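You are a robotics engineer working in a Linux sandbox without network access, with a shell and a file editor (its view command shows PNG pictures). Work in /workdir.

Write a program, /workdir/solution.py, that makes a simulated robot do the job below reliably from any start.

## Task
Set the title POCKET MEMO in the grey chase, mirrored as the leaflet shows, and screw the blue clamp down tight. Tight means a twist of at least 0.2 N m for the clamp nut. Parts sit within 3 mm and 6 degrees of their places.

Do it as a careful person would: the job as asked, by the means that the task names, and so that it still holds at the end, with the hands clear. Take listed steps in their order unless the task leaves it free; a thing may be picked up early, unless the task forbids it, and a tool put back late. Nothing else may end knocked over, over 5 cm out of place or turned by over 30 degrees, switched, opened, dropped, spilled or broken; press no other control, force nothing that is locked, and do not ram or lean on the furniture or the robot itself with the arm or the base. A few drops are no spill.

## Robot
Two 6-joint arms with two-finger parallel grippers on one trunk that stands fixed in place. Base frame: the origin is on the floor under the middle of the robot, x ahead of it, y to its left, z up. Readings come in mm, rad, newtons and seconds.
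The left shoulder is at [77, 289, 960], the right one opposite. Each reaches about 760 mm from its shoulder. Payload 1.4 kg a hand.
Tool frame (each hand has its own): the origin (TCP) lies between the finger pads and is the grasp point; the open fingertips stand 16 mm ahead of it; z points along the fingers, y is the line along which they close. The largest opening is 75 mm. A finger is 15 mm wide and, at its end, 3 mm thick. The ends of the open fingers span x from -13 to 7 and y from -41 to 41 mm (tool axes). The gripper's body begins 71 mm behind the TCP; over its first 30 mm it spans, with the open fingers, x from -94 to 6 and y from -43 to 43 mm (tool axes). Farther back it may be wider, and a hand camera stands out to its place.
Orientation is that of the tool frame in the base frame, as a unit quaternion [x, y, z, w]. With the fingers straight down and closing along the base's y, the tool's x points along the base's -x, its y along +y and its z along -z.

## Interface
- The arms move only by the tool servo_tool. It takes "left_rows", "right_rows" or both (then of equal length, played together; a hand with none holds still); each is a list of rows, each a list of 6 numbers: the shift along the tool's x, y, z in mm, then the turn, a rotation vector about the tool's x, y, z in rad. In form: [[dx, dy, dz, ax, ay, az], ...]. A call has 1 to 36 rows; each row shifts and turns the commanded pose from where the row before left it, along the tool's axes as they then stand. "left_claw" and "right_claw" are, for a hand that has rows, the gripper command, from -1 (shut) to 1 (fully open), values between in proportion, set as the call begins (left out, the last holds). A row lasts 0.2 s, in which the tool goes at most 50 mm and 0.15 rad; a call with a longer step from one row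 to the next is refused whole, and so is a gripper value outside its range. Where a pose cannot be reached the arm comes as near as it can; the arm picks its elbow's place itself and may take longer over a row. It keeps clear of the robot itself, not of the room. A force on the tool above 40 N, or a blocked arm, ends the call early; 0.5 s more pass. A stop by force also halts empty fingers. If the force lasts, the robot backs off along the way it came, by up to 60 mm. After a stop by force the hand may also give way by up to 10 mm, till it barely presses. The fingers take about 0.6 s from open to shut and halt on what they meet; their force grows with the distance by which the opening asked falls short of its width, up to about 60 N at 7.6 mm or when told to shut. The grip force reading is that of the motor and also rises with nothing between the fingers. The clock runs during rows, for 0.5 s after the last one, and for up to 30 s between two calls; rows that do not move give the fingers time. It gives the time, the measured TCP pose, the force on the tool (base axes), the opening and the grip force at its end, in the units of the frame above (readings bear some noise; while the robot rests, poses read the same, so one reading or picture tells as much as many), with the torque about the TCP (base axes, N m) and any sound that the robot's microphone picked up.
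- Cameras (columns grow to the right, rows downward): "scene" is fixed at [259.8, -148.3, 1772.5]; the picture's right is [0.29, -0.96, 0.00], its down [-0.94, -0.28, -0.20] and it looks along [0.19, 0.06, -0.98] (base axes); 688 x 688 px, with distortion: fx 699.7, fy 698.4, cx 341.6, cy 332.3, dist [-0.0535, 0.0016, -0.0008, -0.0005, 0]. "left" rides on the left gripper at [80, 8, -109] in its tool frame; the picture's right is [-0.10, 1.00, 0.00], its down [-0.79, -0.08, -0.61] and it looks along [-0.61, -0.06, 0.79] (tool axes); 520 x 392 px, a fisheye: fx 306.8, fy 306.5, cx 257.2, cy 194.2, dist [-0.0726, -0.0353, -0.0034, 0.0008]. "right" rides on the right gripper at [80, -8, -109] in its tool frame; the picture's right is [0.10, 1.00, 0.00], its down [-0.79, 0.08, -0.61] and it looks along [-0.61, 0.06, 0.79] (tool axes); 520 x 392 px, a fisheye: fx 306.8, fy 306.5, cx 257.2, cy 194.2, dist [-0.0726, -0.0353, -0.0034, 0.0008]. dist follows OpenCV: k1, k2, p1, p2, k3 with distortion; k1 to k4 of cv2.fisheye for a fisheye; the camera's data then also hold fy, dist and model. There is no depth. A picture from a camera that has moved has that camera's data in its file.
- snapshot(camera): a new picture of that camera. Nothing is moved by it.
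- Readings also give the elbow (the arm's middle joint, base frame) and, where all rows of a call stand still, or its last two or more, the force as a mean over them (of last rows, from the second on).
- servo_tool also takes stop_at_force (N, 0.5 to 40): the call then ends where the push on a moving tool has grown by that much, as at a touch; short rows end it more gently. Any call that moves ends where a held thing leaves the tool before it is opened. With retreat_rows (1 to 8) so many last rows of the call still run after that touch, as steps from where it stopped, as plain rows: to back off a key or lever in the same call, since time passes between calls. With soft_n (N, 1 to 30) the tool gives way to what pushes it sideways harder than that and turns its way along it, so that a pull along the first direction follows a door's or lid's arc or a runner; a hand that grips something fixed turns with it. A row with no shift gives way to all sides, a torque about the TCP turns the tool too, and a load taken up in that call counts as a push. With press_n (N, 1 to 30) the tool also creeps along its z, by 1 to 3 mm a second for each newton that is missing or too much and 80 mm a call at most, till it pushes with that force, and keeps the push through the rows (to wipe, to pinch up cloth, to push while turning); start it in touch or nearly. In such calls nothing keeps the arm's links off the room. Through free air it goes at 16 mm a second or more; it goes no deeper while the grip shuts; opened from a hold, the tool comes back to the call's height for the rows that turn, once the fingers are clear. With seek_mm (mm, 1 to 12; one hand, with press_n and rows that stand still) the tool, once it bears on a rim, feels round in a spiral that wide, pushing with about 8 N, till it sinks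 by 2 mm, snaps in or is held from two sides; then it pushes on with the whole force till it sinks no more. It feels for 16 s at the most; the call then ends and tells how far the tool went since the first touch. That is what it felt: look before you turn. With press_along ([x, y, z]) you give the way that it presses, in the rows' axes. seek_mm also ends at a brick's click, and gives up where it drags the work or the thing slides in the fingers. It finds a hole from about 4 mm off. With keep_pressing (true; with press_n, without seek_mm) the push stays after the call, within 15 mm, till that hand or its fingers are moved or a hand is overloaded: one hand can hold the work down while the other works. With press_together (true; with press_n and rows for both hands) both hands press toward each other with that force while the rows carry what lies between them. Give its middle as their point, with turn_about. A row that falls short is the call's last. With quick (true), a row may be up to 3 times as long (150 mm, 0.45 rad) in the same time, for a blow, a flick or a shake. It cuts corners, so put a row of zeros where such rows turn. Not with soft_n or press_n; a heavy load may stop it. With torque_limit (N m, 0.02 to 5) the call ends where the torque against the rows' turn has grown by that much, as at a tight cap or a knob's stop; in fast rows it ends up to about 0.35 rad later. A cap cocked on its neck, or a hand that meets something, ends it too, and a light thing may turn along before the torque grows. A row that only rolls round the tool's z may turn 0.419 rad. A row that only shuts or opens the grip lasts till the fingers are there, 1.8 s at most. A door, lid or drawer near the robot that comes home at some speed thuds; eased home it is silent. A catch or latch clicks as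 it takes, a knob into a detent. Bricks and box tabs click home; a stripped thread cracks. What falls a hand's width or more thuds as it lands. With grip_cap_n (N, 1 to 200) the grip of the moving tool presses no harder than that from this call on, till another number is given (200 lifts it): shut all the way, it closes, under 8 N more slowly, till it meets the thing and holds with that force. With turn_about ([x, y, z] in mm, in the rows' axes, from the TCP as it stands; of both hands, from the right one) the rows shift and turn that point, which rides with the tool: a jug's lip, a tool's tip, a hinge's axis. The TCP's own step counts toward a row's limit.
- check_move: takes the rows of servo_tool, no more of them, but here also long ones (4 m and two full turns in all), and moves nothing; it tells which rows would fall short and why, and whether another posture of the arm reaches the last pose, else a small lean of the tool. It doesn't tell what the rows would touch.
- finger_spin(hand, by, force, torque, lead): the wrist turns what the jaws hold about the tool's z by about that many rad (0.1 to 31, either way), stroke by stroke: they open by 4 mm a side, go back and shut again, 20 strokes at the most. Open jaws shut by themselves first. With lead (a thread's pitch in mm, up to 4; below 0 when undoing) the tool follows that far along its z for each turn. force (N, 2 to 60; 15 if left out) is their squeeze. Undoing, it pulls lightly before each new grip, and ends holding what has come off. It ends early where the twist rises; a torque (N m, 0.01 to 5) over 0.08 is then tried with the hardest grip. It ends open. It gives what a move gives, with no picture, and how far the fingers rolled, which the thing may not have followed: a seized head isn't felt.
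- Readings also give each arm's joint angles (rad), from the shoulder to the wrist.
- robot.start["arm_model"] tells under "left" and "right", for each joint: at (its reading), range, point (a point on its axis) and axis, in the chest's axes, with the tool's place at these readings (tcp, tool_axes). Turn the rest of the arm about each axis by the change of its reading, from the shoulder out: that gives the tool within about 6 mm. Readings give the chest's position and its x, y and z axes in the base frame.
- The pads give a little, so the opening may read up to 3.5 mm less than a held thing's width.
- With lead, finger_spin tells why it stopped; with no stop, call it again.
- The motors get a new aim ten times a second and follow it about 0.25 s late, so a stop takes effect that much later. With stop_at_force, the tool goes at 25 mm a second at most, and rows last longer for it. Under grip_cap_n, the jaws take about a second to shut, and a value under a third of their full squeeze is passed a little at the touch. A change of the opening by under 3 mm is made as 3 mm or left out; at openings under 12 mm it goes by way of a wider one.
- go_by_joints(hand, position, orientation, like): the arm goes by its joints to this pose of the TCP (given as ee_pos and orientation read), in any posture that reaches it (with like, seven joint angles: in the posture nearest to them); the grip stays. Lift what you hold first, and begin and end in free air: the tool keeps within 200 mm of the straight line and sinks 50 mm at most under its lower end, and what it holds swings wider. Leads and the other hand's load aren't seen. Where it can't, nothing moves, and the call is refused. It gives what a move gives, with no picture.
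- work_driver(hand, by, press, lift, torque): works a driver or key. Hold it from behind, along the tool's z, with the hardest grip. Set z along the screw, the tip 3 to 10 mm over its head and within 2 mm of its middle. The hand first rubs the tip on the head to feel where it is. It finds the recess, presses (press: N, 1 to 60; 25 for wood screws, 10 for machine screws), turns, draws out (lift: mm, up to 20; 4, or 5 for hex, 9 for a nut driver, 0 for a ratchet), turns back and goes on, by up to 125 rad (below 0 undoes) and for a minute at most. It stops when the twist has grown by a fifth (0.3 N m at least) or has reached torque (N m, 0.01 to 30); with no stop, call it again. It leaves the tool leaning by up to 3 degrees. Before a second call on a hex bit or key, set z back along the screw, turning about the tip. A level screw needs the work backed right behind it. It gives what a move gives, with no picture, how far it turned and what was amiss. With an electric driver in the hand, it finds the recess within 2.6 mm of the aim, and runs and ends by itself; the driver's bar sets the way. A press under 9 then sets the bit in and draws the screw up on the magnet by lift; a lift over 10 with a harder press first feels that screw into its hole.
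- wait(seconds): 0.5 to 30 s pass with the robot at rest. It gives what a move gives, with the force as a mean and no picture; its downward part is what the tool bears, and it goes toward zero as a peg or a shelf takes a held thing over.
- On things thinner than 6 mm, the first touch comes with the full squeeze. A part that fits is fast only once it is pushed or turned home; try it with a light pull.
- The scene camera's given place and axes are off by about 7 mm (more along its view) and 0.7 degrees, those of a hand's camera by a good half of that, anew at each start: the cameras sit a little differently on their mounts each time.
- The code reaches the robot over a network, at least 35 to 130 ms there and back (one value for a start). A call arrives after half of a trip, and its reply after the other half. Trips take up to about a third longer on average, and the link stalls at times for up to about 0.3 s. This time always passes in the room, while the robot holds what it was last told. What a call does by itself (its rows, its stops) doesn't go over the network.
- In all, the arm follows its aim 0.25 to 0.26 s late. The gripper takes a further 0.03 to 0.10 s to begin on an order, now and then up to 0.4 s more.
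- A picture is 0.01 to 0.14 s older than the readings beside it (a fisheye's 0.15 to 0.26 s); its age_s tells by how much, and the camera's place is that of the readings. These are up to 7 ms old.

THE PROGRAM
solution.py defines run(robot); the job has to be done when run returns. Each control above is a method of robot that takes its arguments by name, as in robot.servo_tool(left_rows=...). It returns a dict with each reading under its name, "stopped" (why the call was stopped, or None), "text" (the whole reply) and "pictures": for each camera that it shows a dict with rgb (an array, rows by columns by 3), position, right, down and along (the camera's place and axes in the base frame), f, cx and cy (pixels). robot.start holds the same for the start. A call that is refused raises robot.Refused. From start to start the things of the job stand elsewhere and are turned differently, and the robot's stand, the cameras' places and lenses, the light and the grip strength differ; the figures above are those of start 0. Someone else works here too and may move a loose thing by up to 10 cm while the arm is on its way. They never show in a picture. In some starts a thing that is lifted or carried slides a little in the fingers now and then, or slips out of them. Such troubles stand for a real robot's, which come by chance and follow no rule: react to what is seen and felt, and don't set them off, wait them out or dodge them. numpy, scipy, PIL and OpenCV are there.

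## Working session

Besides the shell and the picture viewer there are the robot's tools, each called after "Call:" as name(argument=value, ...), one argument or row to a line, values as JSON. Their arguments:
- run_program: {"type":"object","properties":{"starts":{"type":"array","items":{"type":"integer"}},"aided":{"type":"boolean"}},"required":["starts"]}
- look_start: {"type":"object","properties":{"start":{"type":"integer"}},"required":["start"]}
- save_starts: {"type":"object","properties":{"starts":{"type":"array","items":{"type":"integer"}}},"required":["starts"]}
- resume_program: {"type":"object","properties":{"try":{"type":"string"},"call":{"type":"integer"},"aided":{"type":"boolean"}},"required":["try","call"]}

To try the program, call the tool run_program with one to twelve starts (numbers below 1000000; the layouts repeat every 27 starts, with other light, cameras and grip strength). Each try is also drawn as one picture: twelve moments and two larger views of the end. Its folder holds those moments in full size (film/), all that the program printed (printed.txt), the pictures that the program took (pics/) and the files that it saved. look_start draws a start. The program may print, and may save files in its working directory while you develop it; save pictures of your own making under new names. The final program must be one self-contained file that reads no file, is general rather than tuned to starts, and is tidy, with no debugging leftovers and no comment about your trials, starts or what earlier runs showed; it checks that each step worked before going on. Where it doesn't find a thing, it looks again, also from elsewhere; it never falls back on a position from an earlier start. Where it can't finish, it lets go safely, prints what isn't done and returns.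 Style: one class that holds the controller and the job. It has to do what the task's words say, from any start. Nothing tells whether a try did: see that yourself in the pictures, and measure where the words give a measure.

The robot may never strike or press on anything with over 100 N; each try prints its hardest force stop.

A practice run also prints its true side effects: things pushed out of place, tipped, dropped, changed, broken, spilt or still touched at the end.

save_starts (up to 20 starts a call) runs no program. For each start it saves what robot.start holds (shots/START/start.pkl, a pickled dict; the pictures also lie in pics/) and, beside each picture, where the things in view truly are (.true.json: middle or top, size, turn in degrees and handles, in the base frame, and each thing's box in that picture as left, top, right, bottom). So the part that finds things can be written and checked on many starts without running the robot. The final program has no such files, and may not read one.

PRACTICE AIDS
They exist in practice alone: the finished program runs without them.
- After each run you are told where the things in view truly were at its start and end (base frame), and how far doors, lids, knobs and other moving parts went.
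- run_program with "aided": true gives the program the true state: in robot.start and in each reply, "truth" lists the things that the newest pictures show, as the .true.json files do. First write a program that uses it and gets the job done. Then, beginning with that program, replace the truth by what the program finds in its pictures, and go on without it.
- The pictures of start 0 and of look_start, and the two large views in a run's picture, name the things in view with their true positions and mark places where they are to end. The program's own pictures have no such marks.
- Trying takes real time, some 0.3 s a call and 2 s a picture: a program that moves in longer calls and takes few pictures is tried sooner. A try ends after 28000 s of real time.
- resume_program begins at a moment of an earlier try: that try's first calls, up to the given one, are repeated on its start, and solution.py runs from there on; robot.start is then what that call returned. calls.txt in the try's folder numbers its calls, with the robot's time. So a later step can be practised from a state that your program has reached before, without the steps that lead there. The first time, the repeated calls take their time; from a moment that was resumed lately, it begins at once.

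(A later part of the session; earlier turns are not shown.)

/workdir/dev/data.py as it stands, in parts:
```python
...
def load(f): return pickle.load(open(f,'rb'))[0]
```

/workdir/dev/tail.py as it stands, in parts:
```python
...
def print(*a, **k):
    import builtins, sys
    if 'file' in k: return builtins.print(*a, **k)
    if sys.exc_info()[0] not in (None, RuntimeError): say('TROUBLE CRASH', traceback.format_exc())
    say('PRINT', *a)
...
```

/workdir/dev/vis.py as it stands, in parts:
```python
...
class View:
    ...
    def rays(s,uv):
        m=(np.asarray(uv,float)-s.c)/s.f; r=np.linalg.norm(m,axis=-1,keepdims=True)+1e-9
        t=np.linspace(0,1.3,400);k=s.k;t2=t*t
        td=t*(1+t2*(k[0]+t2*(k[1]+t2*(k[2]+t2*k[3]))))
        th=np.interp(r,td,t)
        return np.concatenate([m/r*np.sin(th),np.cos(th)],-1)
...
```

```bash
cd /workdir/dev; cat p1.py p2.py
```

```text
# ---------------------------------------------------------------- edge models

def inside(boxes, points):
    return ((points[:, None] > boxes[:, 0]) & (points[:, None] < boxes[:, 1])).all(2).any(1)


def creases(boxes, step):
    """Rows of point, direction, two face normals and bright side, along the edges of joined boxes."""
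    rows = []
    for low, high in boxes:
        for axis in range(3):
            along, u, v = np.roll(np.eye(3), -axis, 0)
            count = max(2, round((high - low) @ along / step))
            shares = grid((np.arange(count) + .5) / count, [0, 1], [0, 1]).reshape(-1, 3) @ [along, u, v]
            points = low + shares * (high - low)
            filled = sum(inside(boxes, points + .05 * (i * u + j * v)) for i in (-1, 1) for j in (-1, 1))
            rows += [np.r_[point, along, np.zeros(9)] for point in points[filled % 2 == 1]]
    return rows


def circle(centre, radius, step, top, side):
    """The same for a level circle, whose top and side faces look up or down, out or in."""
    outward = about(Z, np.linspace(0, 2 * pi, round(2 * pi * radius / step), endpoint=False)) @ X
    return [np.r_[centre + radius * out, np.cross(Z, out), top * Z, side * out if side else top * Z, 0, 0, 0]
            for out in outward]


def outline(letter, height):
    """The same for a glyph."""
    image = glyph_image(letter)
    slope = np.stack(np.gradient(cv2.GaussianBlur(image, (0, 0), 4)) + (0 * image,), -1)
    rows = []
    for contour in cv2.findContours(np.uint8(image), cv2.RETR_LIST, cv2.CHAIN_APPROX_NONE)[0]:
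        for j, i in contour[::13, 0]:
            inward = slope[i, j] / norm(slope[i, j])
            rows.append(np.r_[i / 10 - 12, j / 10 - 12, height, np.cross(Z, inward), Z, Z, inward])
    return rows


def shape(boxes, rows):
    boxes, rows = np.array(boxes, float), np.array(rows)
    bounds = np.array([boxes[:, 0].min(0), boxes[:, 1].max(0)])
    return Record(boxes=boxes, bounds=bounds, high=bounds[1], rows=rows, points=rows[:, :3],
                  along=rows[:, 3:6], faces=rows[:, 6:12].reshape(-1, 2, 3), bright=rows[:, 12:])


def block_shape(width, height, relief, letter=None):
    half = np.array([width, DEPTH - .2, height]) / 2
    body = np.array([[-half, half - relief * Z]])
    model = shape(body, creases(body, 2) + (outline(letter, height / 2) if letter else []))
    model.bounds[1] = half
    return model


FLOOR = 14.    # the chase's frame lies on its floor, this high above the table, with x toward the end wall
RAIL, WALL, SLOT, STUD = 12., 71.1, 15.8, np.array([-56.5, 0, 16])
CHASE = np.array([[[-83, -35.9, -12], [83, 35.9, 0]], [[WALL, -34.4, 0], [82, 34.4, RAIL]],
                  [[-20.5, 25.3, 0], [WALL, 34.4, RAIL]], [[-20.5, -34.4, 0], [WALL, -25.3, RAIL]],
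                  [[-3.4, -6.35, 0], [WALL, 6.35, RAIL]]])
CLAMP = np.array([[[20, -24, -10], [32, 24, 10]], [[-32, -13.9, -10], [20, 13.9, -5.3]]])
BOARDS = np.array([[[-77, -75, 0], [77, 75, BOARD]], [[-78, 75, 0], [78, 80, 12]], [[-78, -80, 0], [78, -75, 12]]])
HOLE = np.array([-18., 0, -5.3])
NUT_RADIUS, NUT_HEIGHT = 12.75, 13.


def nut_shape():
    """A knurled disc on a low collar, which stays hidden."""
    halves, top = np.array([[12, 4, 0], [9, 9, 0], [4, 12, 0]]) + Z * NUT_HEIGHT / 2, Z * NUT_HEIGHT / 2
    model = shape(np.stack([3 * Z - halves, halves], 1), circle(top, NUT_RADIUS, 2, 1, 1)
                  + circle(3 * Z - top, NUT_RADIUS, 2, -1, 1) + circle(top, 3.1, 1.5, 1, 0))
    model.bounds[0] = -model.high
    return model


def fingers_shape():
    """The outline of the open fingers as their camera sees it."""
    lines = (((6.5, 2, 15), (6.5, 7, -13), Y, 14), ((6.5, 7, -13), (6.5, 20.3, -45), Y, 12),
             ((6.5, .2, 16), (-8, .2, 16), -Y, 4), ((-8, .2, 16), (-40, .2, -30), -Y, 14),
             ((6.5, .3, 13.8), (6.5, 1.5, 13.8), Z, 2))
    rows = [np.r_[point + 37.5 * Y, np.subtract(end, start) / norm(np.subtract(end, start)), np.zeros(6), bright]
            * np.tile((1, side, 1), 5) for side in (1, -1) for start, end, bright, count in lines
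            for point in np.linspace(start, end, count + 2)[1:-1]]
    return shape([np.zeros((2, 3))], rows)


SHAPES = {letter: block_shape(WIDTH[letter], TYPE_HEIGHT, RELIEF, letter) for letter in GLYPHS}
SHAPES.update(spacer=block_shape(WIDTH['spacer'], 20, 0), block=block_shape(13, TYPE_HEIGHT, RELIEF), nut=nut_shape(),
              empty=shape([*CHASE, [[-78, -31, -FLOOR], [78, 31, -12]]], creases(CHASE, 3)),
              board=shape(BOARDS, creases(BOARDS, 7)), fingers=fingers_shape(),
              clamp=shape(CLAMP, creases(CLAMP, 2.5) + circle(HOLE, 3.3, 1.5, 1, 0)))


def model_chase(seated):
    """Brings the chase's model up to date with the parts in it, and that of its edges that run across."""
    parts = [(SHAPES['empty'], 0 * Z)] + [(SHAPES[thing.kind], thing.seat[:3, 3]) for thing in seated if thing.kind != 'nut']
    boxes = np.vstack([model.boxes + place for model, place in parts])
    rows = np.vstack([model.rows + np.pad(place, (0, 12)) for model, place in parts])
    SHAPES.update(chase=shape(boxes, rows), ends=shape(boxes, rows[abs(rows[:, 4]) > .7]))


def blocked(boxes, eye, points):
    """Whether the boxes hide the points from the eye."""
    rays = (points - eye)[:, None] + 1e-9
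    near, far = (boxes[:, 0] + .2 - eye) / rays, (boxes[:, 1] - .2 - eye) / rays
    enter, leave = np.minimum(near, far).max(2), np.maximum(near, far).min(2)
    return ((enter < leave) & (enter < 1) & (leave > 0)).any(1)


def edges_in_view(view, kind, pose, others=()):
    """Which edge points of a part show, their pixels, the edges' normals there and their bright side."""
    model = SHAPES[kind]
    eye = carry(inv(pose), view.pose[:3, 3])
    rays = eye - model.points
    shown = (model.faces * rays[:, None]).sum(2).max(1) >= .25 * norm(rays, axis=1) * model.bright.any(1) * model.faces.any((1, 2))
    shown &= ~blocked(model.boxes, eye, model.points)
    for other in others:
        T = inv(other.pose) @ pose
        shown &= ~blocked(SHAPES[other.kind].boxes, carry(T, eye), carry(T, model.points))
    pixels, ahead, lighter = project(view, model.points + .1 * np.stack([0 * model.along, model.along, model.bright]), pose)
    length = norm(ahead - pixels, axis=1)
    shown &= clear(view, pixels) & (length > .03)
    normals = (ahead - pixels)[shown, ::-1] * (-1, 1) / length[shown, None]
    return shown, pixels[shown], normals, np.sign(((lighter - pixels)[shown] * normals).sum(1))


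def edge_field(view):
    """Edge strength, with the doubled direction of the gradient as its phase."""
    if view.field is None:
        smooth = cv2.GaussianBlur(view.tone, (0, 0), .7)
        gradient = (cv2.Sobel(smooth, cv2.CV_32F, 1, 0) + 1j * cv2.Sobel(smooth, cv2.CV_32F, 0, 1)) / 8
        doubled = (gradient ** 2).sum(2)
        field = doubled / (abs(doubled) + 50) * view.free
        field = np.float32(np.dstack([field.real, field.imag]))
        view.field = field - cv2.GaussianBlur(field, (0, 0), 4)
    return view.field


def sweep(views, kind, pose, turns, shifts, others=(), every=1, axis=Z):
    """Edge support for a part turned about the axis and shifted: its sum, and the points that count."""
    total, count = np.zeros((2, len(turns), len(shifts)))
    for view in views:
        for i, turn in enumerate(turns):
            turned = nudged(pose, np.r_[0, 0, 0, turn * axis])
            shown, pixels, normals, _ = edges_in_view(view, kind, turned, others)
            if shown.sum() < 8:
                continue
            points = carry(turned, SHAPES[kind].points[shown][::every])
            pixels, normals = pixels[::every], normals[::every]
            slopes = project(view, points + np.eye(3)[:, None]) - pixels
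            found = sample(edge_field(view), pixels + np.tensordot(shifts, slopes, 1), cv2.BORDER_CONSTANT)
            phase = np.stack([normals[:, 0] ** 2 - normals[:, 1] ** 2, 2 * normals.prod(1)], 1)
            total[i] += found.reshape(len(shifts), -1) @ np.float32(phase.ravel())
            count[i] += len(pixels)
    return total, count


def nearest_edges(view, pixels, normals, bright, reach):
    """Offsets along the normals to the likeliest edge, and its steepness."""
    steps = span(reach + 1, .5)
    places = pixels[:, None] + normals[:, None] * steps[:, None]
    profile = sum(sample(view.tone, places + (normals[:, None, ::-1] * (side, -side))) for side in (-1, 0, 1)) / 3
    change = profile[:, 2:] - profile[:, :-2]
    slope = np.where(bright[:, None] == 0, norm(change, axis=2), np.maximum(change.sum(2) * bright[:, None], 0) / 1.7)
    before, at, after = slope[:, :-2], slope[:, 1:-1], slope[:, 2:]
    merit = np.sqrt(at) * ((at >= before) & (at >= after)) * np.exp(-(steps[2:-2] / reach) ** 2)
    best = np.arange(len(pixels)), merit.argmax(1)
    vertex = (before - after)[best] / np.minimum((before - 2 * at + after)[best], -1e-6) / 4
    return steps[2:-2][best[1]] + np.clip(vertex, -.5, .5), at[best] * (merit[best] > 0)


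def misfit(mark, pose):
    """How far the marked edges lie from the part at this pose, and how that changes with a nudge."""
    points = carry(pose, mark.points)
    pixels = project(mark.view, points + np.array([0 * X, X, Y, Z])[:, None] * .1)
    push = ((pixels[1:] - pixels[0]) * mark.normals).sum(2).T / .1
    return ((mark.pixels - pixels[0]) * mark.normals).sum(1), np.hstack([push, np.cross(points - pose[:3, 3], push)])


def refine(views, kind, guess, spread, others=(), reaches=(3, 2, 2, 1.5)):
    """Fits a part's edges in the views; spread holds the likely nudges of the guess as its columns."""
    amounts, pose, marks = np.zeros(spread.shape[1]), guess, []
    for reach in reaches:
        marks = []
        for view in views:
            shown, pixels, normals, bright = edges_in_view(view, kind, pose, others)
            if shown.sum() >= 12:
                offsets, slope = nearest_edges(view, pixels, normals, bright, reach)
                marks.append(Record(view=view, shown=shown, points=SHAPES[kind].points[shown], normals=normals,
                                    pixels=pixels + normals * offsets[:, None], strength=slope ** 2 / (slope ** 2 + 30)))
        if not marks:
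            return Record(kind=kind, pose=guess, marks=[], score=0, count=0)
        linear, start = [misfit(mark, pose) for mark in marks], amounts
        for _ in range(4):
            matrix, vector = np.eye(len(amounts)), 0
            for mark, (gap, change) in zip(marks, linear):
                change = change @ spread
                mark.weights = mark.strength / (1 + ((gap - change @ (amounts - start)) / (.45 * reach)) ** 2) ** 2
                weighted = change.T * mark.weights * min(.7, 50 / (mark.weights.sum() + 1e-9))
                matrix, vector = matrix + weighted @ change, vector + weighted @ (gap + change @ start)
            amounts = np.linalg.solve(matrix, vector)
        pose = nudged(guess, spread @ amounts)
    weights = np.concatenate([mark.weights for mark in marks])
    return Record(kind=kind, pose=pose, marks=marks, score=weights.mean(), count=len(weights))


def loose(across, height, tilt, turn):
    """The spread of a pose: mm across and in height, degrees of tilt and of turn."""
    return np.diag([across, across, height, *radians([tilt, tilt, turn])])


# ---------------------------------------------------------------- the hands' true places

# Likely size of an arm's errors: six joint zeros, two wrist flexes, the shoulder's place and lean.
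ERRORS = np.array([.003, .003, .003, .04, .025, .03, .009, .005, 2, 2, 2, .003, .003])


def true_tool(hand, q, errors):
    """Where the tool truly is when the joints stand at q."""
    tilt = q[..., 1:4].sum(-1)
    wrist = about(Z, q[..., 0]) @ about(Y, tilt - pi)
    weight = (np.cross(Z, forward(hand, q)[..., :3, :3] @ (TCP - (35, 0, 90)))[..., None, :] @ wrist)[..., 0, :]
    loads = np.stack([(weight[..., 1] + WRIST * np.sin(tilt)) / 150, weight[..., 0] / 80], -1)
    shoulder = (np.sin(q[..., 1]) + np.sin(q[..., 1] + q[..., 2] - ELBOW_BEND) + loads[..., 0] / 2) / 2
    q = q + errors[..., :6]
    q[..., 0] -= .26 * errors[..., 4]    # the readings are zeroed at the fingertips, so wrist errors come offset
    q[..., 1] += .011 * shoulder
    q[..., 2] += .0034
    q[..., 3:5] += (errors[..., 6:8] + (.024, .012)) * loads
    place = SHOULDER[hand] + errors[..., 8:11] + 238 * errors[..., 3:4] * X - Z
    lean = rot((errors[..., 11:] - (0, .013)) @ np.eye(3)[:2])
    return frame(lean, place) @ shifted(forward(hand, q), -SHOULDER[hand])


def solve(arm, T):
    """The joints that truly bring the arm's tool to the pose; they are beyond their limits where none do."""
    q = inverse(arm.hand, T)
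    for _ in range(4):
        q = np.clip(q, LOWEST, HIGHEST)
        q = inverse(arm.hand, T @ inv(true_tool(arm.hand, q, arm.errors)) @ forward(arm.hand, q))
    return q


# ---------------------------------------------------------------- calibration

def toned(rgb):
    return cv2.GaussianBlur(np.float32((rgb / 130) ** 1.3 * 100), (0, 0), .5)


def fit_mount(views, mount):
    """The camera's true pose on the hand, from the outline of the open fingers."""
    view = Record(**vars(views[0]))
    view.tone = toned(np.percentile([other.rgb for other in views], 70, axis=0))
    view.free, view.field, view.pose = np.ones_like(view.free), None, mount
    shifts = grid(span(11, .7), span(11, .7), span(10, 2)).reshape(-1, 3) @ mount[:3, :3].T
    support, _ = sweep([view], 'fingers', np.eye(4), [0], shifts)
    fit = refine([view], 'fingers', frame(p=shifts[support.argmax()]), loose(4, 4, .4, .4))
    return inv(fit.pose) @ mount if fit.score > .55 else None


def aim(view):
    """Sets the camera's pose from the arm's model, with its change by the arm's errors and slack."""
    arm, count = view.arm, len(ERRORS)
    trials = np.r_[arm.errors, view.slack] + 1e-4 * np.eye(count + 7, count + 6, -1)
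    poses = true_tool(arm.hand, view.q + trials[:, count:], trials[:, :count]) @ arm.mount
    view.pose, view.change = poses[0], between(poses[0], poses[1:]).T / 1e-4


def adjust(views, marks, blurs):
    """Fits the arms' errors, the views' slack and the things' poses to the marks, in ever sharper rounds."""
    arms, things = ({id(item): item for item in items}.values()
                    for items in ([view.arm for view in views], [mark.thing for mark in marks]))
    for thing in things:
        thing.step = between(thing.guess, thing.pose)
    unknowns = ([(arm.errors, arm.learnt, arm.doubt) for arm in arms] + [(view.slack, 0 * SLACK, SLACK) for view in views]
                + [(thing.step, 0 * thing.step, np.diag(thing.spread)) for thing in things])
    ends = np.cumsum([len(values) for values, _, _ in unknowns])
    cells = {id(values): np.arange(end - len(values), end) for (values, _, _), end in zip(unknowns, ends)}
    for blur in blurs:
        now, expected, doubt = map(np.concatenate, zip(*unknowns))
        matrix, vector = np.diag(doubt ** -2), (expected - now) / doubt ** 2
        for mark in marks:
            view, thing = mark.view, mark.thing
            gap, change = misfit(mark, thing.pose)
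            swing = np.cross(view.change[3:].T, thing.pose[:3, 3] - view.pose[:3, 3]).T
            change = change @ np.hstack([-view.change - np.vstack([swing, 0 * swing]), np.eye(6)])
            weights = mark.weights * min(.7, 50 / mark.weights.sum())
            weighted = change.T * weights / (blur ** 2 + np.average(gap ** 2, weights=weights))
            index = np.concatenate([cells[id(values)] for values in (view.arm.errors, view.slack, thing.step)])
            matrix[np.ix_(index, index)] += weighted @ change
            vector[index] += weighted @ gap
        step = np.linalg.solve(matrix, vector)
        for values, _, _ in unknowns:
            values += step[cells[id(values)]]
        for view in views:
            aim(view)
        for thing in things:
            thing.pose = nudged(thing.guess, thing.step)


def sighted(sighting, height):
    """Where a glyph that was seen would be at this height."""
    eye, pose = sighting.view.pose[:3, 3], sighting.view.pose @ sighting.local
    return frame(about(Z, heading(pose[:3, 0])), eye + (pose[:3, 3] - eye) * (height - eye[2]) / (pose[2, 3] - eye[2]))


def gather(sightings, reach):
    """Joins the sightings of each glyph to a standing letter with its marks."""
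    things, top = [], TABLE + BOARD / 2 + TYPE_HEIGHT
    for sighting in sorted(sightings, key=lambda sighting: -sighting.score):
        pose = shifted(sighted(sighting, top), -TYPE_HEIGHT / 2 * Z)
        round_glyph = sighting.kind == 'O'
        alike = [thing for thing in things if thing.kind == sighting.kind and apart(thing.pose, pose) < reach
                 and (round_glyph or abs(between(thing.pose, pose)[5]) < .35)]
        thing = min(alike, key=lambda thing: apart(thing.pose, pose), default=None)
        if thing is None:
            thing = Record(kind=sighting.kind, pose=pose, guess=pose, spread=loose(40, 5, .01, 10), marks=[], score=0)
            things.append(thing)
        if all(mark.view is not sighting.view for mark in thing.marks):
            points = np.array([X, -X, Y, -Y] * 2) * (0 if round_glyph else 4)
            thing.score += sighting.score - .68
            thing.marks.append(Record(view=sighting.view, thing=thing, points=points + Z * TYPE_HEIGHT / 2,
                                      pixels=project(sighting.view, points, sighting.view.pose @ sighting.local),
                                      normals=np.repeat(np.eye(2), 4, 0), weights=np.ones(8)))
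    return sorted(things, key=lambda thing: -thing.score)


def apart(A, B):
    return norm(A[..., :2, 3] - B[..., :2, 3], axis=-1)


def corners(box):
    return grid(*zip(*box)).reshape(-1, 3)


def extent(kind, pose):
    """The heights of a part's lowest and highest point."""
    if kind == 'nut':
        return pose[2, 3] + np.array([-1, 1]) * (NUT_RADIUS * norm(pose[:2, 2]) + NUT_HEIGHT / 2 * abs(pose[2, 2]))
    return np.sort(carry(pose, corners(SHAPES[kind].bounds))[:, 2])[[0, -1]]


def rested(kind, pose, levels):
    """The pose with the part's lowest point on the nearest of these levels."""
    return shifted(pose, Z * min(np.subtract(levels, extent(kind, pose)[0]), key=abs))


def around(things, pose, reach=110):
    return [thing for thing in things if 3 < norm(thing.pose[:3, 3] - pose[:3, 3]) < reach]


def edge_marks(views, things):
    """The things' edges in each view that shows them well."""
    marks, shifts = [], grid(span(3, 1), span(3, 1), [0]).reshape(-1, 3)
    for thing in things:
        others = around(things, thing.pose)
        for view in views:
            if norm(thing.pose[:3, 3] - view.pose[:3, 3]) > 330:
                continue
            support, count = sweep([view], thing.kind, thing.pose, [0], shifts, others)
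            if count.max() > .3 * len(SHAPES[thing.kind].points):
                fit = refine([view], thing.kind, shifted(thing.pose, shifts[support.argmax()]), loose(2, 1.5, .7, 2), others)
                marks += [Record(thing=thing, **vars(mark)) for mark in fit.marks if fit.score > .45]
    return marks


def calibrate(views, levels):
    """Learns the arms' errors from the letters that stand about on these levels, and returns those letters."""
    for reach, kinds in ((45, 'PCKEMRF'), (20, GLYPHS), (9, GLYPHS)):
        sightings = [one for view in views for one in read_letters(view, TABLE + BOARD / 2 + TYPE_HEIGHT)]
        letters = [thing for thing in gather([one for one in sightings if one.kind in kinds], reach)
                   if thing.score > (.5 if thing.kind == 'T' else .2) and len(thing.marks) > 1]
        adjust(views, [mark for thing in letters for mark in thing.marks], np.geomspace(reach / 2, 1, 6))
    marks = edge_marks(views, letters)
    adjust(views, marks, (1, 1))
    heights, offsets = np.array([thing.pose[2, 3] - TYPE_HEIGHT / 2 for thing in letters]), span(5, .25)
    misses = abs(heights - offsets[:, None] - levels[:, None, None]).min(0)
    offset = offsets[(np.minimum(misses, 2).sum(1) + (offsets / 3) ** 2).argmin()]
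    for thing in letters:
        thing.guess = rested(thing.kind, shifted(thing.pose, -offset * Z), levels)
        thing.spread = loose(10, .3 if abs(thing.guess[2, 3] + offset - thing.pose[2, 3]) < 2 else 5, .01, 10)
    adjust(views, marks, (1, 1))
    adjust(views, edge_marks(views, letters), (1, 1))
    return letters
```

```bash
cd /workdir/dev; cat p3.py; cat tail.py
```

```text
# ---------------------------------------------------------------- mapping the table

WOOD, GREY, BLUE = np.array([[.39, -.14], [.17, .18], [-.13, .57]])    # hues as against the table's
PALE = np.array([.34, .94])    # away from both table and wood: brass lies below zero, steel above
LEAFLET_RISE = 2.5


def hue(rgb):
    """Red and blue against green, whatever the brightness."""
    logs = np.log(np.float32(rgb) + 10)
    return logs[..., ::2] - logs[..., 1:2]


def table_hue(views):
    hues = []
    for view in views:
        picture, detail = (image[::6, ::6] for image in from_above(view, TABLE))
        hues.append(hue(picture)[(detail > .7) & (picture[..., 1] < 245)])
    hues = np.concatenate(hues)
    return np.median(hues[hues[:, 0] <= np.median(hues[:, 0])], 0)


def overview(views):
    """The table from above: its hues, how much yellower or bluer than table and boards it is, and what was seen."""
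    sums, weights = np.zeros((2,) + CELLS + (2,)), np.full((2,) + CELLS + (1,), 1e-9)
    for view in views:
        for i, (height, power) in enumerate(((4, 6), (12, 2))):
            picture, detail = from_above(view, TABLE + height)
            weight = detail[..., None] ** power * np.where(picture[..., 1:2] < 250, 1, .05)
            sums[i] += (hue(picture) - view.arm.green) * weight
            weights[i] += weight
    hues, raised = np.float32(sums / weights)
    return cv2.GaussianBlur(hues, (0, 0), 1), np.float32(raised @ PALE), weights[0, ..., 0] > .2 ** 6


def disc(radius):
    return cv2.getStructuringElement(cv2.MORPH_ELLIPSE, (2 * radius + 1,) * 2)


def footprint(pose, box, margin=0):
    """Mask of the map's cells under a box."""
    points = carry(pose, corners(np.add(box, [[-margin], [margin]])))[:, :2] - CORNER
    return cv2.fillConvexPoly(np.zeros(CELLS, np.uint8), cv2.convexHull(np.int32(points[:, ::-1] * 16)), 1, shift=4) > 0


def covered(things, margin):
    return np.any([footprint(thing.pose, SHAPES[thing.kind].bounds, margin) for thing in things], 0)


def rectangles(mask, size, count, period=pi):
    """Where rectangles of this size best fill the mask and stand free of it."""
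    small = cv2.resize(np.float32(mask), None, fx=.5, fy=.5, interpolation=cv2.INTER_AREA)
    yaws, scores = np.arange(0, period, radians(2)), []
    for yaw in yaws:
        beyond = (abs(grid(span(130, 2), span(130, 2)) @ about(Z, yaw)[:2, :2]) - np.divide(size, 2)).max(-1)
        inner, ring = np.clip(.5 - beyond / 2, 0, 1), np.clip(np.minimum(beyond, 10 - beyond) / 2 + .5, 0, 1)
        scores.append(cv2.filter2D(small, -1, np.float32(inner / inner.sum() - ring / ring.sum())))
    best, yaw = np.max(scores, 0), yaws[np.argmax(scores, 0)]
    return [frame(about(Z, yaw[tuple(cell)]), [*(CORNER + 2 * cell + .5), TABLE]) for cell in peaks(best, 61, .5, count)]


def chart(hues, seen, boards, parts):
    """What stays on the table: the level that things stand on, the height to clear, and where it is bare."""
    level, height, known = BOARD * covered(boards, -1), np.zeros(CELLS), covered(boards, 4) | covered(parts, 10)
    for board in boards:
        for box in BOARDS:
            height[footprint(board.pose, box)] = box[1, 2]
    green = (norm(hues, axis=2) < .17) & seen
    table = np.zeros(CELLS, np.uint8)
    cv2.fillConvexPoly(table, cv2.convexHull(cv2.findNonZero(cv2.morphologyEx(np.uint8(green), cv2.MORPH_OPEN, disc(20)))), 1)
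    foreign = cv2.morphologyEx(np.uint8(~green & ~known & seen), cv2.MORPH_OPEN, np.ones((25, 25))) & table
    for contour in cv2.findContours(cv2.dilate(foreign, disc(6)), cv2.RETR_EXTERNAL, cv2.CHAIN_APPROX_SIMPLE)[0]:
        foreign |= cv2.erode(cv2.fillConvexPoly(0 * foreign, cv2.convexHull(contour), 1), disc(6)) & ~known
    depth = cv2.distanceTransform(foreign, cv2.DIST_L2, 5)
    height = np.maximum(height, foreign * np.clip(depth * 2, 19, 50))
    count, labels, boxes, _ = cv2.connectedComponentsWithStats(foreign)
    for label in range(1, count):
        if boxes[label, cv2.CC_STAT_TOP] > CELLS[0] * .7 and boxes[label, cv2.CC_STAT_WIDTH] > 250:
            behind = np.maximum.accumulate(labels == label, 0)
            height[behind] = np.cumsum(behind, 0)[behind] * LEAFLET_RISE
    bare = cv2.morphologyEx(np.uint8(green | known), cv2.MORPH_CLOSE, disc(22)) & table & (height == 0)
    return Record(chase=parts[0], level=level, height=height, bare=bare > 0, open=cv2.dilate(table & ~foreign, disc(4)) > 0)


def lookup(image, points):
    """A map's values under points, the last row standing for all that lies beyond."""
    cells = np.clip(np.rint(points[..., :2] - CORNER), 0, np.subtract(CELLS, 1)).astype(int)
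    return image[cells[..., 0], cells[..., 1]]


# ---------------------------------------------------------------- finding the parts

RESTS = rot(pi / 2 * np.array([0 * X, X, Y]))    # a block upright, on its front, on its side
LEANS = about(Z, np.arange(6) * pi / 3) @ about(X, radians(27))
STOCK = dict(P=1, O=2, C=1, K=1, E=2, T=1, M=2, R=1, F=1, spacer=2, nut=1)
ROLLS = about(Z, pi / 2 * np.arange(4))


def in_sight(views, point, count):
    """The nearest views that show the point and what is round it."""
    near = point + 9 * np.vstack([np.eye(3), -np.eye(3)])
    showing = [view for view in views if clear(view, project(view, near)).all()]
    return sorted(showing, key=lambda view: norm(view.pose[:3, 3] - point))[:count]


def level_shifts(reach, heights=(0,)):
    return grid(span(reach, 1.2), span(reach, 1.2), heights).reshape(-1, 3)


def sidelong_shifts(view, point, reach):
    """Shifts that move a resting part all about a point of one picture, each the likeliest that does so."""
    ray = point - view.pose[:3, 3]
    shifts = grid(span(reach, .9), span(reach, .9)).reshape(-1, 2) @ np.linalg.svd(ray[None])[2][1:]
    shifts -= np.outer(shifts @ (ray * (1, 1, 6)) / (ray ** 2 @ (1, 1, 6)), ray)
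    return shifts[abs(shifts[:, 2]) < 4.5]


def leans(pose):
    return abs(pose[2, :3]).max() < .985


def search(views, kind, pose, shifts, turn, others=()):
    """Finds a part that lies off this pose by one of the shifts and is turned by up to turn."""
    model, axis = SHAPES[kind], pose[:3, abs(pose[2, :3]).argmax()]
    turns = span(turn, min(radians(10), 2.4 / norm(model.high[:2])))
    support, count = sweep(views, kind, pose, turns, shifts, others, 1 + min(len(model.points) // 200, 3), axis)
    turn, shift = np.unravel_index((support / np.sqrt(count + 20)).argmax(), support.shape)
    spread = loose(2, 2, 8, 5) if leans(pose) else loose(2, 1, .7, 4)
    fit = refine(views, kind, nudged(pose, np.r_[shifts[shift], turns[turn] * axis]), spread, others)
    if kind != 'chase':
        return fit
    steps = span(shifts.max() + 2, .4)    # the long rails say nothing of the place along them; the ends do
    shifts = np.outer(steps + (inv(fit.pose) @ pose)[0, 3], fit.pose[:3, 0])
    merit = (sweep(views, 'ends', fit.pose, [0], shifts, others)[0] + 2) * np.exp(-(steps / steps[0]) ** 2 / 2)
    return refine(views, kind, shifted(fit.pose, shifts[merit.argmax()]), loose(1, 1, .7, 1), others)


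def over(chase, points, boxes=CHASE):
    """Whether the points lie over these boxes of the chase."""
    local = carry(inv(chase.pose), points)[..., None, :2]
    return ((local > boxes[:, 0, :2]) & (local < boxes[:, 1, :2])).all(-1).any(-1)


def levels_near(ground, place):
    """The heights above the table at which something may rest about here."""
    near = grid(place[0] + span(10, 10), place[1] + span(10, 10), [TABLE])
    return np.unique(np.where(over(ground.chase, near), FLOOR + RAIL * over(ground.chase, near, CHASE[1:]), lookup(ground.level, near)))


def search_ground(views, kind, R, place, ground, reach, turn, others=()):
    """Finds a part that rests in this attitude on the table, a board or the chase."""
    levels = levels_near(ground, place)
    pose = rested(kind, frame(R, [*place[:2], 0]), [TABLE])
    return search(in_sight(views, pose[:3, 3] + Z * levels[0], 5), kind, pose, level_shifts(reach, levels), turn, others)


def facing(view, pose, point, normal):
    """How many pixels fall on a mm of a face, across the way that it is foreshortened."""
    eye = carry(inv(pose), view.pose[:3, 3]) - point
    return view.focal[0] * (eye @ normal) / (eye @ eye)


def read_face(views, pose):
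    """Scores for each letter and quarter turn on the top end of a block at this pose, and how well that end shows."""
    scores, total = np.zeros((len(GLYPHS), 4)), 0
    offsets = grid(span(1.4, .7), span(1.4, .7), [TYPE_HEIGHT / 2]).reshape(-1, 1, 3)
    for view in views:
        detail, pixels = facing(view, pose, Z * TYPE_HEIGHT / 2, Z), project(view, BANK.points + offsets, pose)
        if detail > .35 and clear(view, pixels).mean() > .9:
            samples = np.float32(sample(view.rgb, pixels)[..., 0])
            middle = samples[:, norm(BANK.points, axis=1) < 5.2]
            match = glyph_match(samples)[0].max(0) * min(np.median(middle.std(1) / middle.mean(1)) / .13, 1)
            scores += detail ** 2 * ndimage.maximum_filter1d(match, 3, mode='wrap')[:, ::len(BANK.yaws) // 4]
            total += detail ** 2
    return scores / (total + .15), total


def name_block(views, fit, others=()):
    """Tells a block's letter from its ends and fits it again as that letter; an end that is plain is its foot."""
    ends = [fit.pose, fit.pose @ frame(about(X, pi), -RELIEF * Z)]
    scores, shown = map(np.array, zip(*[read_face(views, end) for end in ends]))
    end, letter, roll = np.unravel_index(scores.argmax(), scores.shape)
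    if scores.max() < .52:
        return Record(**{**vars(fit), 'kind': 'block', 'pose': ends[(shown * (.3 - scores.max((1, 2)))).argmin()]})
    letter = list(GLYPHS)[letter]
    fits = [refine(views, letter, ends[end] @ frame(ROLLS[roll]), loose(2, 2, .7, 4), others)
            for roll in ((0, 1) if letter == 'O' else (roll,))]
    return max(fits, key=lambda fit: fit.score)


def nick_depth(view, pose, side):
    """How much darker than beside it the line is where this side of a block may have its nick."""
    points = grid(span(4, 1), [side * DEPTH / 2], NICK + span(3.5, .5))[:, 0]
    profile = np.log(sample(view.rgb, project(view, points, pose))[..., 0].mean(0) + 10)
    return (np.minimum(profile[:-8], profile[8:]) - profile[4:-4]).max()


def find_boards(views, hues):
    places = rectangles(norm(hues - WOOD, axis=2) < norm(hues, axis=2) * .8, (158, 158), 3, pi / 2)
    fits = [max((search(in_sight(views, place[:3, 3], 7), 'board', place @ frame(R), level_shifts(4), radians(3)) for R in ROLLS[:2]),
                key=lambda fit: fit.score) for place in places]
    return sorted(fits, key=lambda fit: -fit.score)[:2]


def find_chase(views, hues, closing):
    """The best fit among the grey patches, with gaps in them closed that parts of this half width leave."""
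    grey = cv2.morphologyEx(np.uint8(norm(hues - GREY, axis=2) < .12), cv2.MORPH_CLOSE, disc(closing))
    fits = [search(in_sight(views, place[:3, 3], 4), 'chase', place @ frame(R, FLOOR * Z), level_shifts(5, (-2, 0)), radians(3))
            for place in rectangles(grey, CHASE[0, 1, :2] * 2, 4) for R in ROLLS[::2]]
    return max(fits, key=lambda fit: fit.score, default=None)


def find_clamp(views, hues, ground, places):
    blue = cv2.GaussianBlur(np.float32(norm(hues - BLUE, axis=2) < .25), (0, 0), 25)
    fits = [search_ground(views, 'clamp', np.eye(3), place, ground, 16, pi) for place in [*places, *(CORNER + peaks(blue, 81, .15, 3))]]
    return max(fits, key=lambda fit: fit.score, default=None)


def paleness(fit):
    """How pale the part's top looks in each view of a fit."""
    R, half = fit.pose[:3, :3], SHAPES[fit.kind].high
    upward = np.round(R[2]) * half
    points = upward + grid(*[(-.6, 0, .6)] * 3).reshape(-1, 3) * (half - abs(upward))
    hues = [hue(sample(mark.view.rgb, project(mark.view, points, fit.pose))) - mark.view.arm.green for mark in fit.marks]
    return np.reshape(hues, (-1, 2)) @ PALE


def specks(image):
    """What stands out of an image and is short in every direction."""
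    image = cv2.GaussianBlur(image, (0, 0), 2)
    ends = np.rint(about(Z, np.arange(12) * pi / 12)[:, :2, 0] * 27).astype(int)
    lines = [cv2.line(np.zeros((55, 55), np.uint8), 27 - end, 27 + end, 1) for end in ends]
    return cv2.GaussianBlur(image - np.max([cv2.morphologyEx(image, cv2.MORPH_OPEN, line) for line in lines], 0), (0, 0), 3)


def brass_fits(views, place, lean, ground, known):
    """A block on each of its faces and the nut, fitted about the place, with a premium on a letter that is read."""
    fits = [search_ground(views, 'block', lean @ R, place, ground, 8, pi / 2, known) for R in RESTS]
    fits = [name_block(in_sight(views, fit.pose[:3, 3], 5), fit, known) for fit in fits]
    fits += [search_ground(views, 'nut', lean @ R, place, ground, 10, turn, known) for R, turn in zip(RESTS, (0, pi / 2))]
    for fit in fits:
        fit.score += .2 * (fit.kind in GLYPHS)
    return fits


def steel_fits(views, place, lean, ground, known):
    """The same for a spacer, with a premium on its pale top."""
    fits = [search_ground(views, 'spacer', lean @ R, place, ground, 11, pi / 2, known) for R in RESTS]
    for fit in fits:
        fit.score += .6 * np.mean(abs(paleness(fit) - .16) < .1) - .4 if fit.marks else 0
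    return fits


def find_pieces(views, odd, ground, known):
    """Fits wherever the colour tells of a piece; a strong speck that no level piece explains may be a leaning one."""
    found = []
    for sign, fitter, faint, strong, most in ((-1, brass_fits, .04, .2, 22), (1, steel_fits, .02, .08, 10)):
        signs = specks(sign * odd) * (ground.open & ~covered(known, 4))
        for cell in peaks(signs, 13, faint, most):
            fits = fitter(views, CORNER + cell, np.eye(3), ground, known)
            if max(fit.score for fit in fits) < .5 and signs[tuple(cell)] > .6 * strong and abs(CORNER + cell)[1] < 450:
                fits += [fit for lean in LEANS for fit in fitter(views, CORNER + cell, lean, ground, known)]
            for fit in fits:
                fit.score += .2 * min(lookup(signs, fit.pose[:3, 3]) / strong, 1) - .05 * leans(fit.pose)
            found += fits
    return found


def find_strays(views, kind, ground, known):
    """Fits of a block, a spacer or the nut all over the chase."""
    found = []
    for place in carry(ground.chase.pose, grid(span(70, 20), span(20, 20), [0]).reshape(-1, 3)):
        for R in RESTS[:1 if kind == 'nut' else 3]:
            fit = search_ground(views, kind if kind in ('nut', 'spacer') else 'block', R, place, ground, 11, pi / 2 * (kind != 'nut'), known)
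            if fit.score > .3:
                found.append(name_block(views, fit, known) if fit.kind == 'block' else fit)
    return found


def take_stock(fits, there, phantoms):
    """The likeliest fits that agree with the parts that the job has, beside those that are there."""
    def doubt(fit):
        vain = sum(kind == fit.kind and apart(pose, fit.pose) < 8 for kind, pose in phantoms)
        return max(abs(fit.pose[1, 3]) - 450, 0) / 250 + .15 * vain - fit.score

    things = list(there)
    for fit in sorted(fits, key=doubt):
        kinds = [thing.kind for thing in things] + [fit.kind]
        type_count = sum(kind in GLYPHS or kind == 'block' for kind in kinds)
        if (fit.score > (.4 if fit.kind == 'nut' else .52) and kinds.count(fit.kind) <= STOCK.get(fit.kind, 12) and type_count <= 12
                and all(apart(fit.pose, thing.pose) > 11 for thing in things if thing.kind not in HANDLES)):
            things.append(part(fit))
    return things


def part(fit):
    return Record(kind=fit.kind, pose=fit.pose, seat=None, nick=getattr(fit, 'nick', 0), known=False)


# ---- development logging
import pickle, time, traceback, functools
np.set_printoptions(precision=1, suppress=True, linewidth=200)
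LOG, OUT, ST = [], open('dev.txt', 'w'), Record(plain={'servo_tool': '', 'go_by_joints': ''}, t=0, n=0, pic=0, depth=0, truth=None, t0=time.time(), me=None)
def say(*a): print('%5.0f p%03d ' % (ST.t, ST.pic) + ' ' * ST.depth + ' '.join(map(str, a)), file=OUT, flush=True)
def pp(T): return '(%.1f %.1f %.1f y%.1f t%.1f)' % (*T[:3, 3], np.degrees(heading(T[:3, 0])), np.degrees(np.arccos(np.clip(abs(T[2, 2]), 0, 1))))
def dd(d): return '[%.1f %.1f %.1f|%.1f %.1f %.1f]' % (*d[:3], *np.degrees(d[3:]))
def true_of(pose):
    c = [t for t in ST.truth or [] if 'centre' in t and norm(np.array(t['centre'][:2]) - pose[:2, 3]) < 12 and 'board' not in t['name']]
    return ' T:%s %s y%d t%d' % (c[0]['name'][:8], (np.array(c[0]['centre']) - pose[:3, 3]).round(1), c[0]['yaw'], c[0]['tilt']) if c else ''
def slim(x):
    if isinstance(x, Record): return Record(**{k: slim(v) for k, v in vars(x).items() if k not in ('marks', 'grip', 'rgb', 'tone', 'field', 'free', 'change')})
    if isinstance(x, list): return [slim(v) for v in x]
    return x.copy() if isinstance(x, np.ndarray) else x
class Spy:
    def __init__(s, r):
        s.r = r; s.start = dict(r.start); s.Refused = r.Refused
        if len(s.start.get('pictures') or ()) < 2:
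            s.start = dict(r.wait(seconds=.5)); s.start['pictures'] = {h: r.snapshot(camera=h)['pictures'][h] for h in SIDE}; ST.pic = 2
    def __getattr__(s, name):
        def f(**k):
            r = getattr(s.r, name)(**k); ST.n += 1; ST.t = r.get('clock', ST.t); ST.last = r if 'clock' in r else ST.last
            if name == 'snapshot': ST.pic += 1; ST.truth = r.get('truth')
            extra = '|'.join(l for l in r['text'].split('\n') if not l.startswith(('left_', 'right_', 'chest', 'left j', 'right j', 'clock', 'truth', 'stops so')))
            if name not in ('snapshot', 'wait', 'check_move') and extra.strip('|') and ST.plain.setdefault(name, extra if name in ('servo_tool', 'go_by_joints') else '') != extra:
                say('SAYS', name, {a: b for a, b in k.items() if 'rows' not in a and a not in ('position', 'orientation')} or '', extra)
            return r
        return f
def wrap(name, before=None, after=None):
    g = getattr(Typesetter, name, None)
    if g is None: return
    def f(s, *a, **k):
        t = before and before(s, *a, **k)
        if t: say(name, t)
        ST.depth += 1
        try: r = g(s, *a, **k)
        finally: ST.depth -= 1
        if after: say(name, after(s, r, *a, **k))
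        return r
    setattr(Typesetter, name, f)
def snapped(s, v, arm): LOG.append(('view', ST.pic, slim(v), slim(s.things), ST.truth)); return v
_snap = Typesetter.snap
Typesetter.snap = lambda s, arm: snapped(s, _snap(s, arm), arm)
_search = search
def search(*a, **k): ST.fit = _search(*a, **k); return ST.fit
_require = require
def require(c, t):
    if not c: say('TROUBLE', t, 'lastfit %.2f/%d' % (ST.fit.score, ST.fit.count) if hasattr(ST, 'fit') else ''); LOG.append(('trouble', ST.pic, t))
    _require(c, t)
def found(s, r, views, near):
    LOG.append(('survey', ST.pic, slim(views), slim(s.things), Record(**{k: slim(v) if k == 'chase' else np.float16(v) if v.dtype == float else v for k, v in vars(s.ground).items()}), slim(s.arms)))
    return ' '.join('%s%s' % (t.kind, pp(t.pose).split(' t')[0] + ('L)' if abs(t.pose[2, 2]) < .9 else ')')) for t in s.things if t.seat is None) + ' call %d' % ST.n
wrap('find_all', after=found)
wrap('track', after=lambda s, r, v, t, *a, **k: LOG.append(('fit', ST.pic, slim(r))) or '%s %.2f/%d %s%s' % (t.kind, r.score, r.count, pp(r.pose), true_of(r.pose)))
wrap('check_grip', after=lambda s, r, v: LOG.append(('fit', ST.pic, slim(r))) or '%.2f/%d w%.1f at %s pitch %.1f%s' % (r.score, r.count, v.arm.opening, v.arm.carried[:3, 3], np.degrees(np.arctan2(v.arm.carried[0, 2], -v.arm.carried[2, 2])), true_of(r.pose)))
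wrap('glide', before=lambda s, arm, *g, **k: setattr(ST, 'q0', arm.q), after=lambda s, r, arm, *goals, **k: LOG.append(('glide', ST.pic, arm.hand, ST.q0, arm.q, arm.command, k.get('free', True), arm.load, solve(arm, goals[-1]))) or 'miss %s%s' % (dd(between(s.tool(arm), goals[-1])), ' load %.1f' % arm.load if arm.load else ''))
wrap('twist', after=lambda s, r, arm, roll, tips, pace: '%.2f tq %.2f trail %.0f w %.1f' % (roll, r, (arm.command - arm.q)[5] * 1e3, arm.opening))
wrap('take', before=lambda s, g, t: '%s %s %s tool %s open %d cost %.1f call %d' % (t.kind, g.arm.hand, pp(t.pose), pp(g.tool), g.opening, getattr(g, 'cost', 0), ST.n))
wrap('put', before=lambda s, arm, tool: pp(tool))
wrap('carry_chase', before=lambda s, g, w: 'lift %d to %s' % (w.lift, pp(w.tools[-1])))
wrap('fill', before=lambda s, k, seat: '%s ======== call %d' % (k, ST.n))
wrap('confirm', after=lambda s, r, t, seat: '%s OFF %s' % (t.kind, dd(between(seat, t.seat))))
wrap('identify', after=lambda s, r, t: t.kind)
wrap('steer', after=lambda s, r, arm, *p, **k: 'to %s lack %s' % (np.array(p[-1]), r))
wrap('sight', after=lambda s, r, arm: dd(between(np.eye(4), r)))
wrap('screw_down', before=lambda s, seat: '======== call %d' % ST.n)
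_nick = nick_depth
def nick_depth(v, pose, side): r = _nick(v, pose, side); say('nick side %d depth %.3f detail %.2f' % (side, r, facing(v, pose, (0, side * 8.5, -6), side * Y))); return r
def run(robot):
    me = ST.me = Typesetter(Spy(robot))
    try: DEV(me)
    except Exception: say(traceback.format_exc())
    finally:
        say('END real %.0f s cpu %.0f calls %d' % (time.time() - ST.t0, time.process_time(), ST.n), [(a.leads * 1e3).round() for a in me.arms])
        pickle.dump(LOG, open('log.pkl', 'wb'))
ATTEMPTS = 9
def print(*a, **k):
    import builtins, sys
    if 'file' in k: return builtins.print(*a, **k)
    if sys.exc_info()[0] not in (None, RuntimeError): say('TROUBLE CRASH', traceback.format_exc())
    say('PRINT', *a)
def DEV(me): me.work()
```

```bash
cd /workdir/dev; cat > a.py <<'E'
import pickle,re,collections,numpy as np
R=pickle.load(open('/workdir/runs/030_start19/rays.pkl','rb'))
c=collections.Counter()
for P,r in R:
    c[re.sub(r'[-\d.]+','#',r)[:260]]+=1
for k,v in c.most_common(12): print(v,k)
print()
for P,r in R[:5]: print(len(P),r[:900]);print()
E
python3 a.py
```

```text
52 left hand would fall short: row #, #, #, #, #, #, #, #, #, # (row #: the arm would meet the robot's body; short by # mm and # rad; no clear posture reaches the last pose from here)
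31 left hand would fall short: row #, #, #, #, #, #, #, #, #, #, #, # (row #: the arm would meet the robot's body; short by # mm and # rad; no clear posture reaches the last pose from here)
29 left hand would fall short: row #, #, #, #, #, #, #, #, #, #, # (row #: the arm would meet the robot's body; short by # mm and # rad; no clear posture reaches the last pose from here)
26 left hand would fall short: row #, #, #, #, #, #, #, #, # (row #: the arm would meet the robot's body; short by # mm and # rad; no clear posture reaches the last pose from here)
19 left hand would fall short: row #, #, #, #, #, #, #, #, #, #, #, #, # (row #: the arm would meet the robot's body; short by # mm and # rad; no clear posture reaches the last pose from here)
19 left hand would fall short: row #, #, #, #, #, #, # (row #: the arm would meet the robot's body; short by # mm and # rad; no clear posture reaches the last pose from here)
18 left hand would fall short: row #, #, #, #, #, #, #, # (row #: the arm would meet the robot's body; short by # mm and # rad; no clear posture reaches the last pose from here)
10 left hand would fall short: row #, #, #, #, #, #, #, #, #, #, #, #, #, #, #, #, #, #, #, #, #, #, #, #, #, #, #, #, #, # (row #: joint # at its end (# is at the shoulder); short by # mm and # rad; no clear posture reaches the last pose from here)
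10 left hand would fall short: row #, #, #, #, #, # (row #: the arm would meet the robot's body; short by # mm and # rad; no clear posture reaches the last pose from here)
8 left hand would fall short: row #, #, #, #, #, #, #, #, #, #, #, #, #, # (row #: the arm would meet the robot's body; short by # mm and # rad; no clear posture reaches the last pose from here)
5 left hand would fall short: row #, #, #, #, #, #, #, #, #, #, #, #, #, #, #, # (row #: the arm would meet the robot's body; short by # mm and # rad; no clear posture reaches the last pose from here)
5 every row is in reach

30 left hand would fall short: row 13, 14, 15, 16, 17, 18, 19, 20, 21, 22, 23, 24, 25, 26, 27, 28, 29, 30 (row 13: the arm would meet the robot's body; short by 8.0 mm and 0.0 rad; no clear posture reaches the last pose from here)

30 left hand would fall short: row 20, 21, 22, 23, 24, 25, 26, 27, 28, 29, 30 (row 20: the arm would meet the robot's body; short by 4.0 mm and 0.0 rad; no clear posture reaches the last pose from here)

30 left hand would fall short: row 21, 22, 23, 24, 25, 26, 27, 28, 29, 30 (row 21: the arm would meet the robot's body; short by 8.0 mm and 0.0 rad; no clear posture reaches the last pose from here)

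30 left hand would fall short: row 19, 20, 21, 22, 23, 24, 25, 26, 27, 28, 29, 30 (row 19: the arm would meet the robot's body; short by 4.0 mm and 0.0 rad; no clear posture reaches the last pose from here)

30 left hand would fall short: row 1, 2, 3, 4, 5, 6, 7, 8, 9, 10, 11, 12, 13, 14, 15, 16, 17, 18, 19, 20, 21, 22, 23, 24, 25, 26, 27, 28, 29, 30 (row 1: joint 6 at its end (1 is at the shoulder); short by 206.0 mm and 1.501 rad; no clear posture reaches the last pose from here)
```

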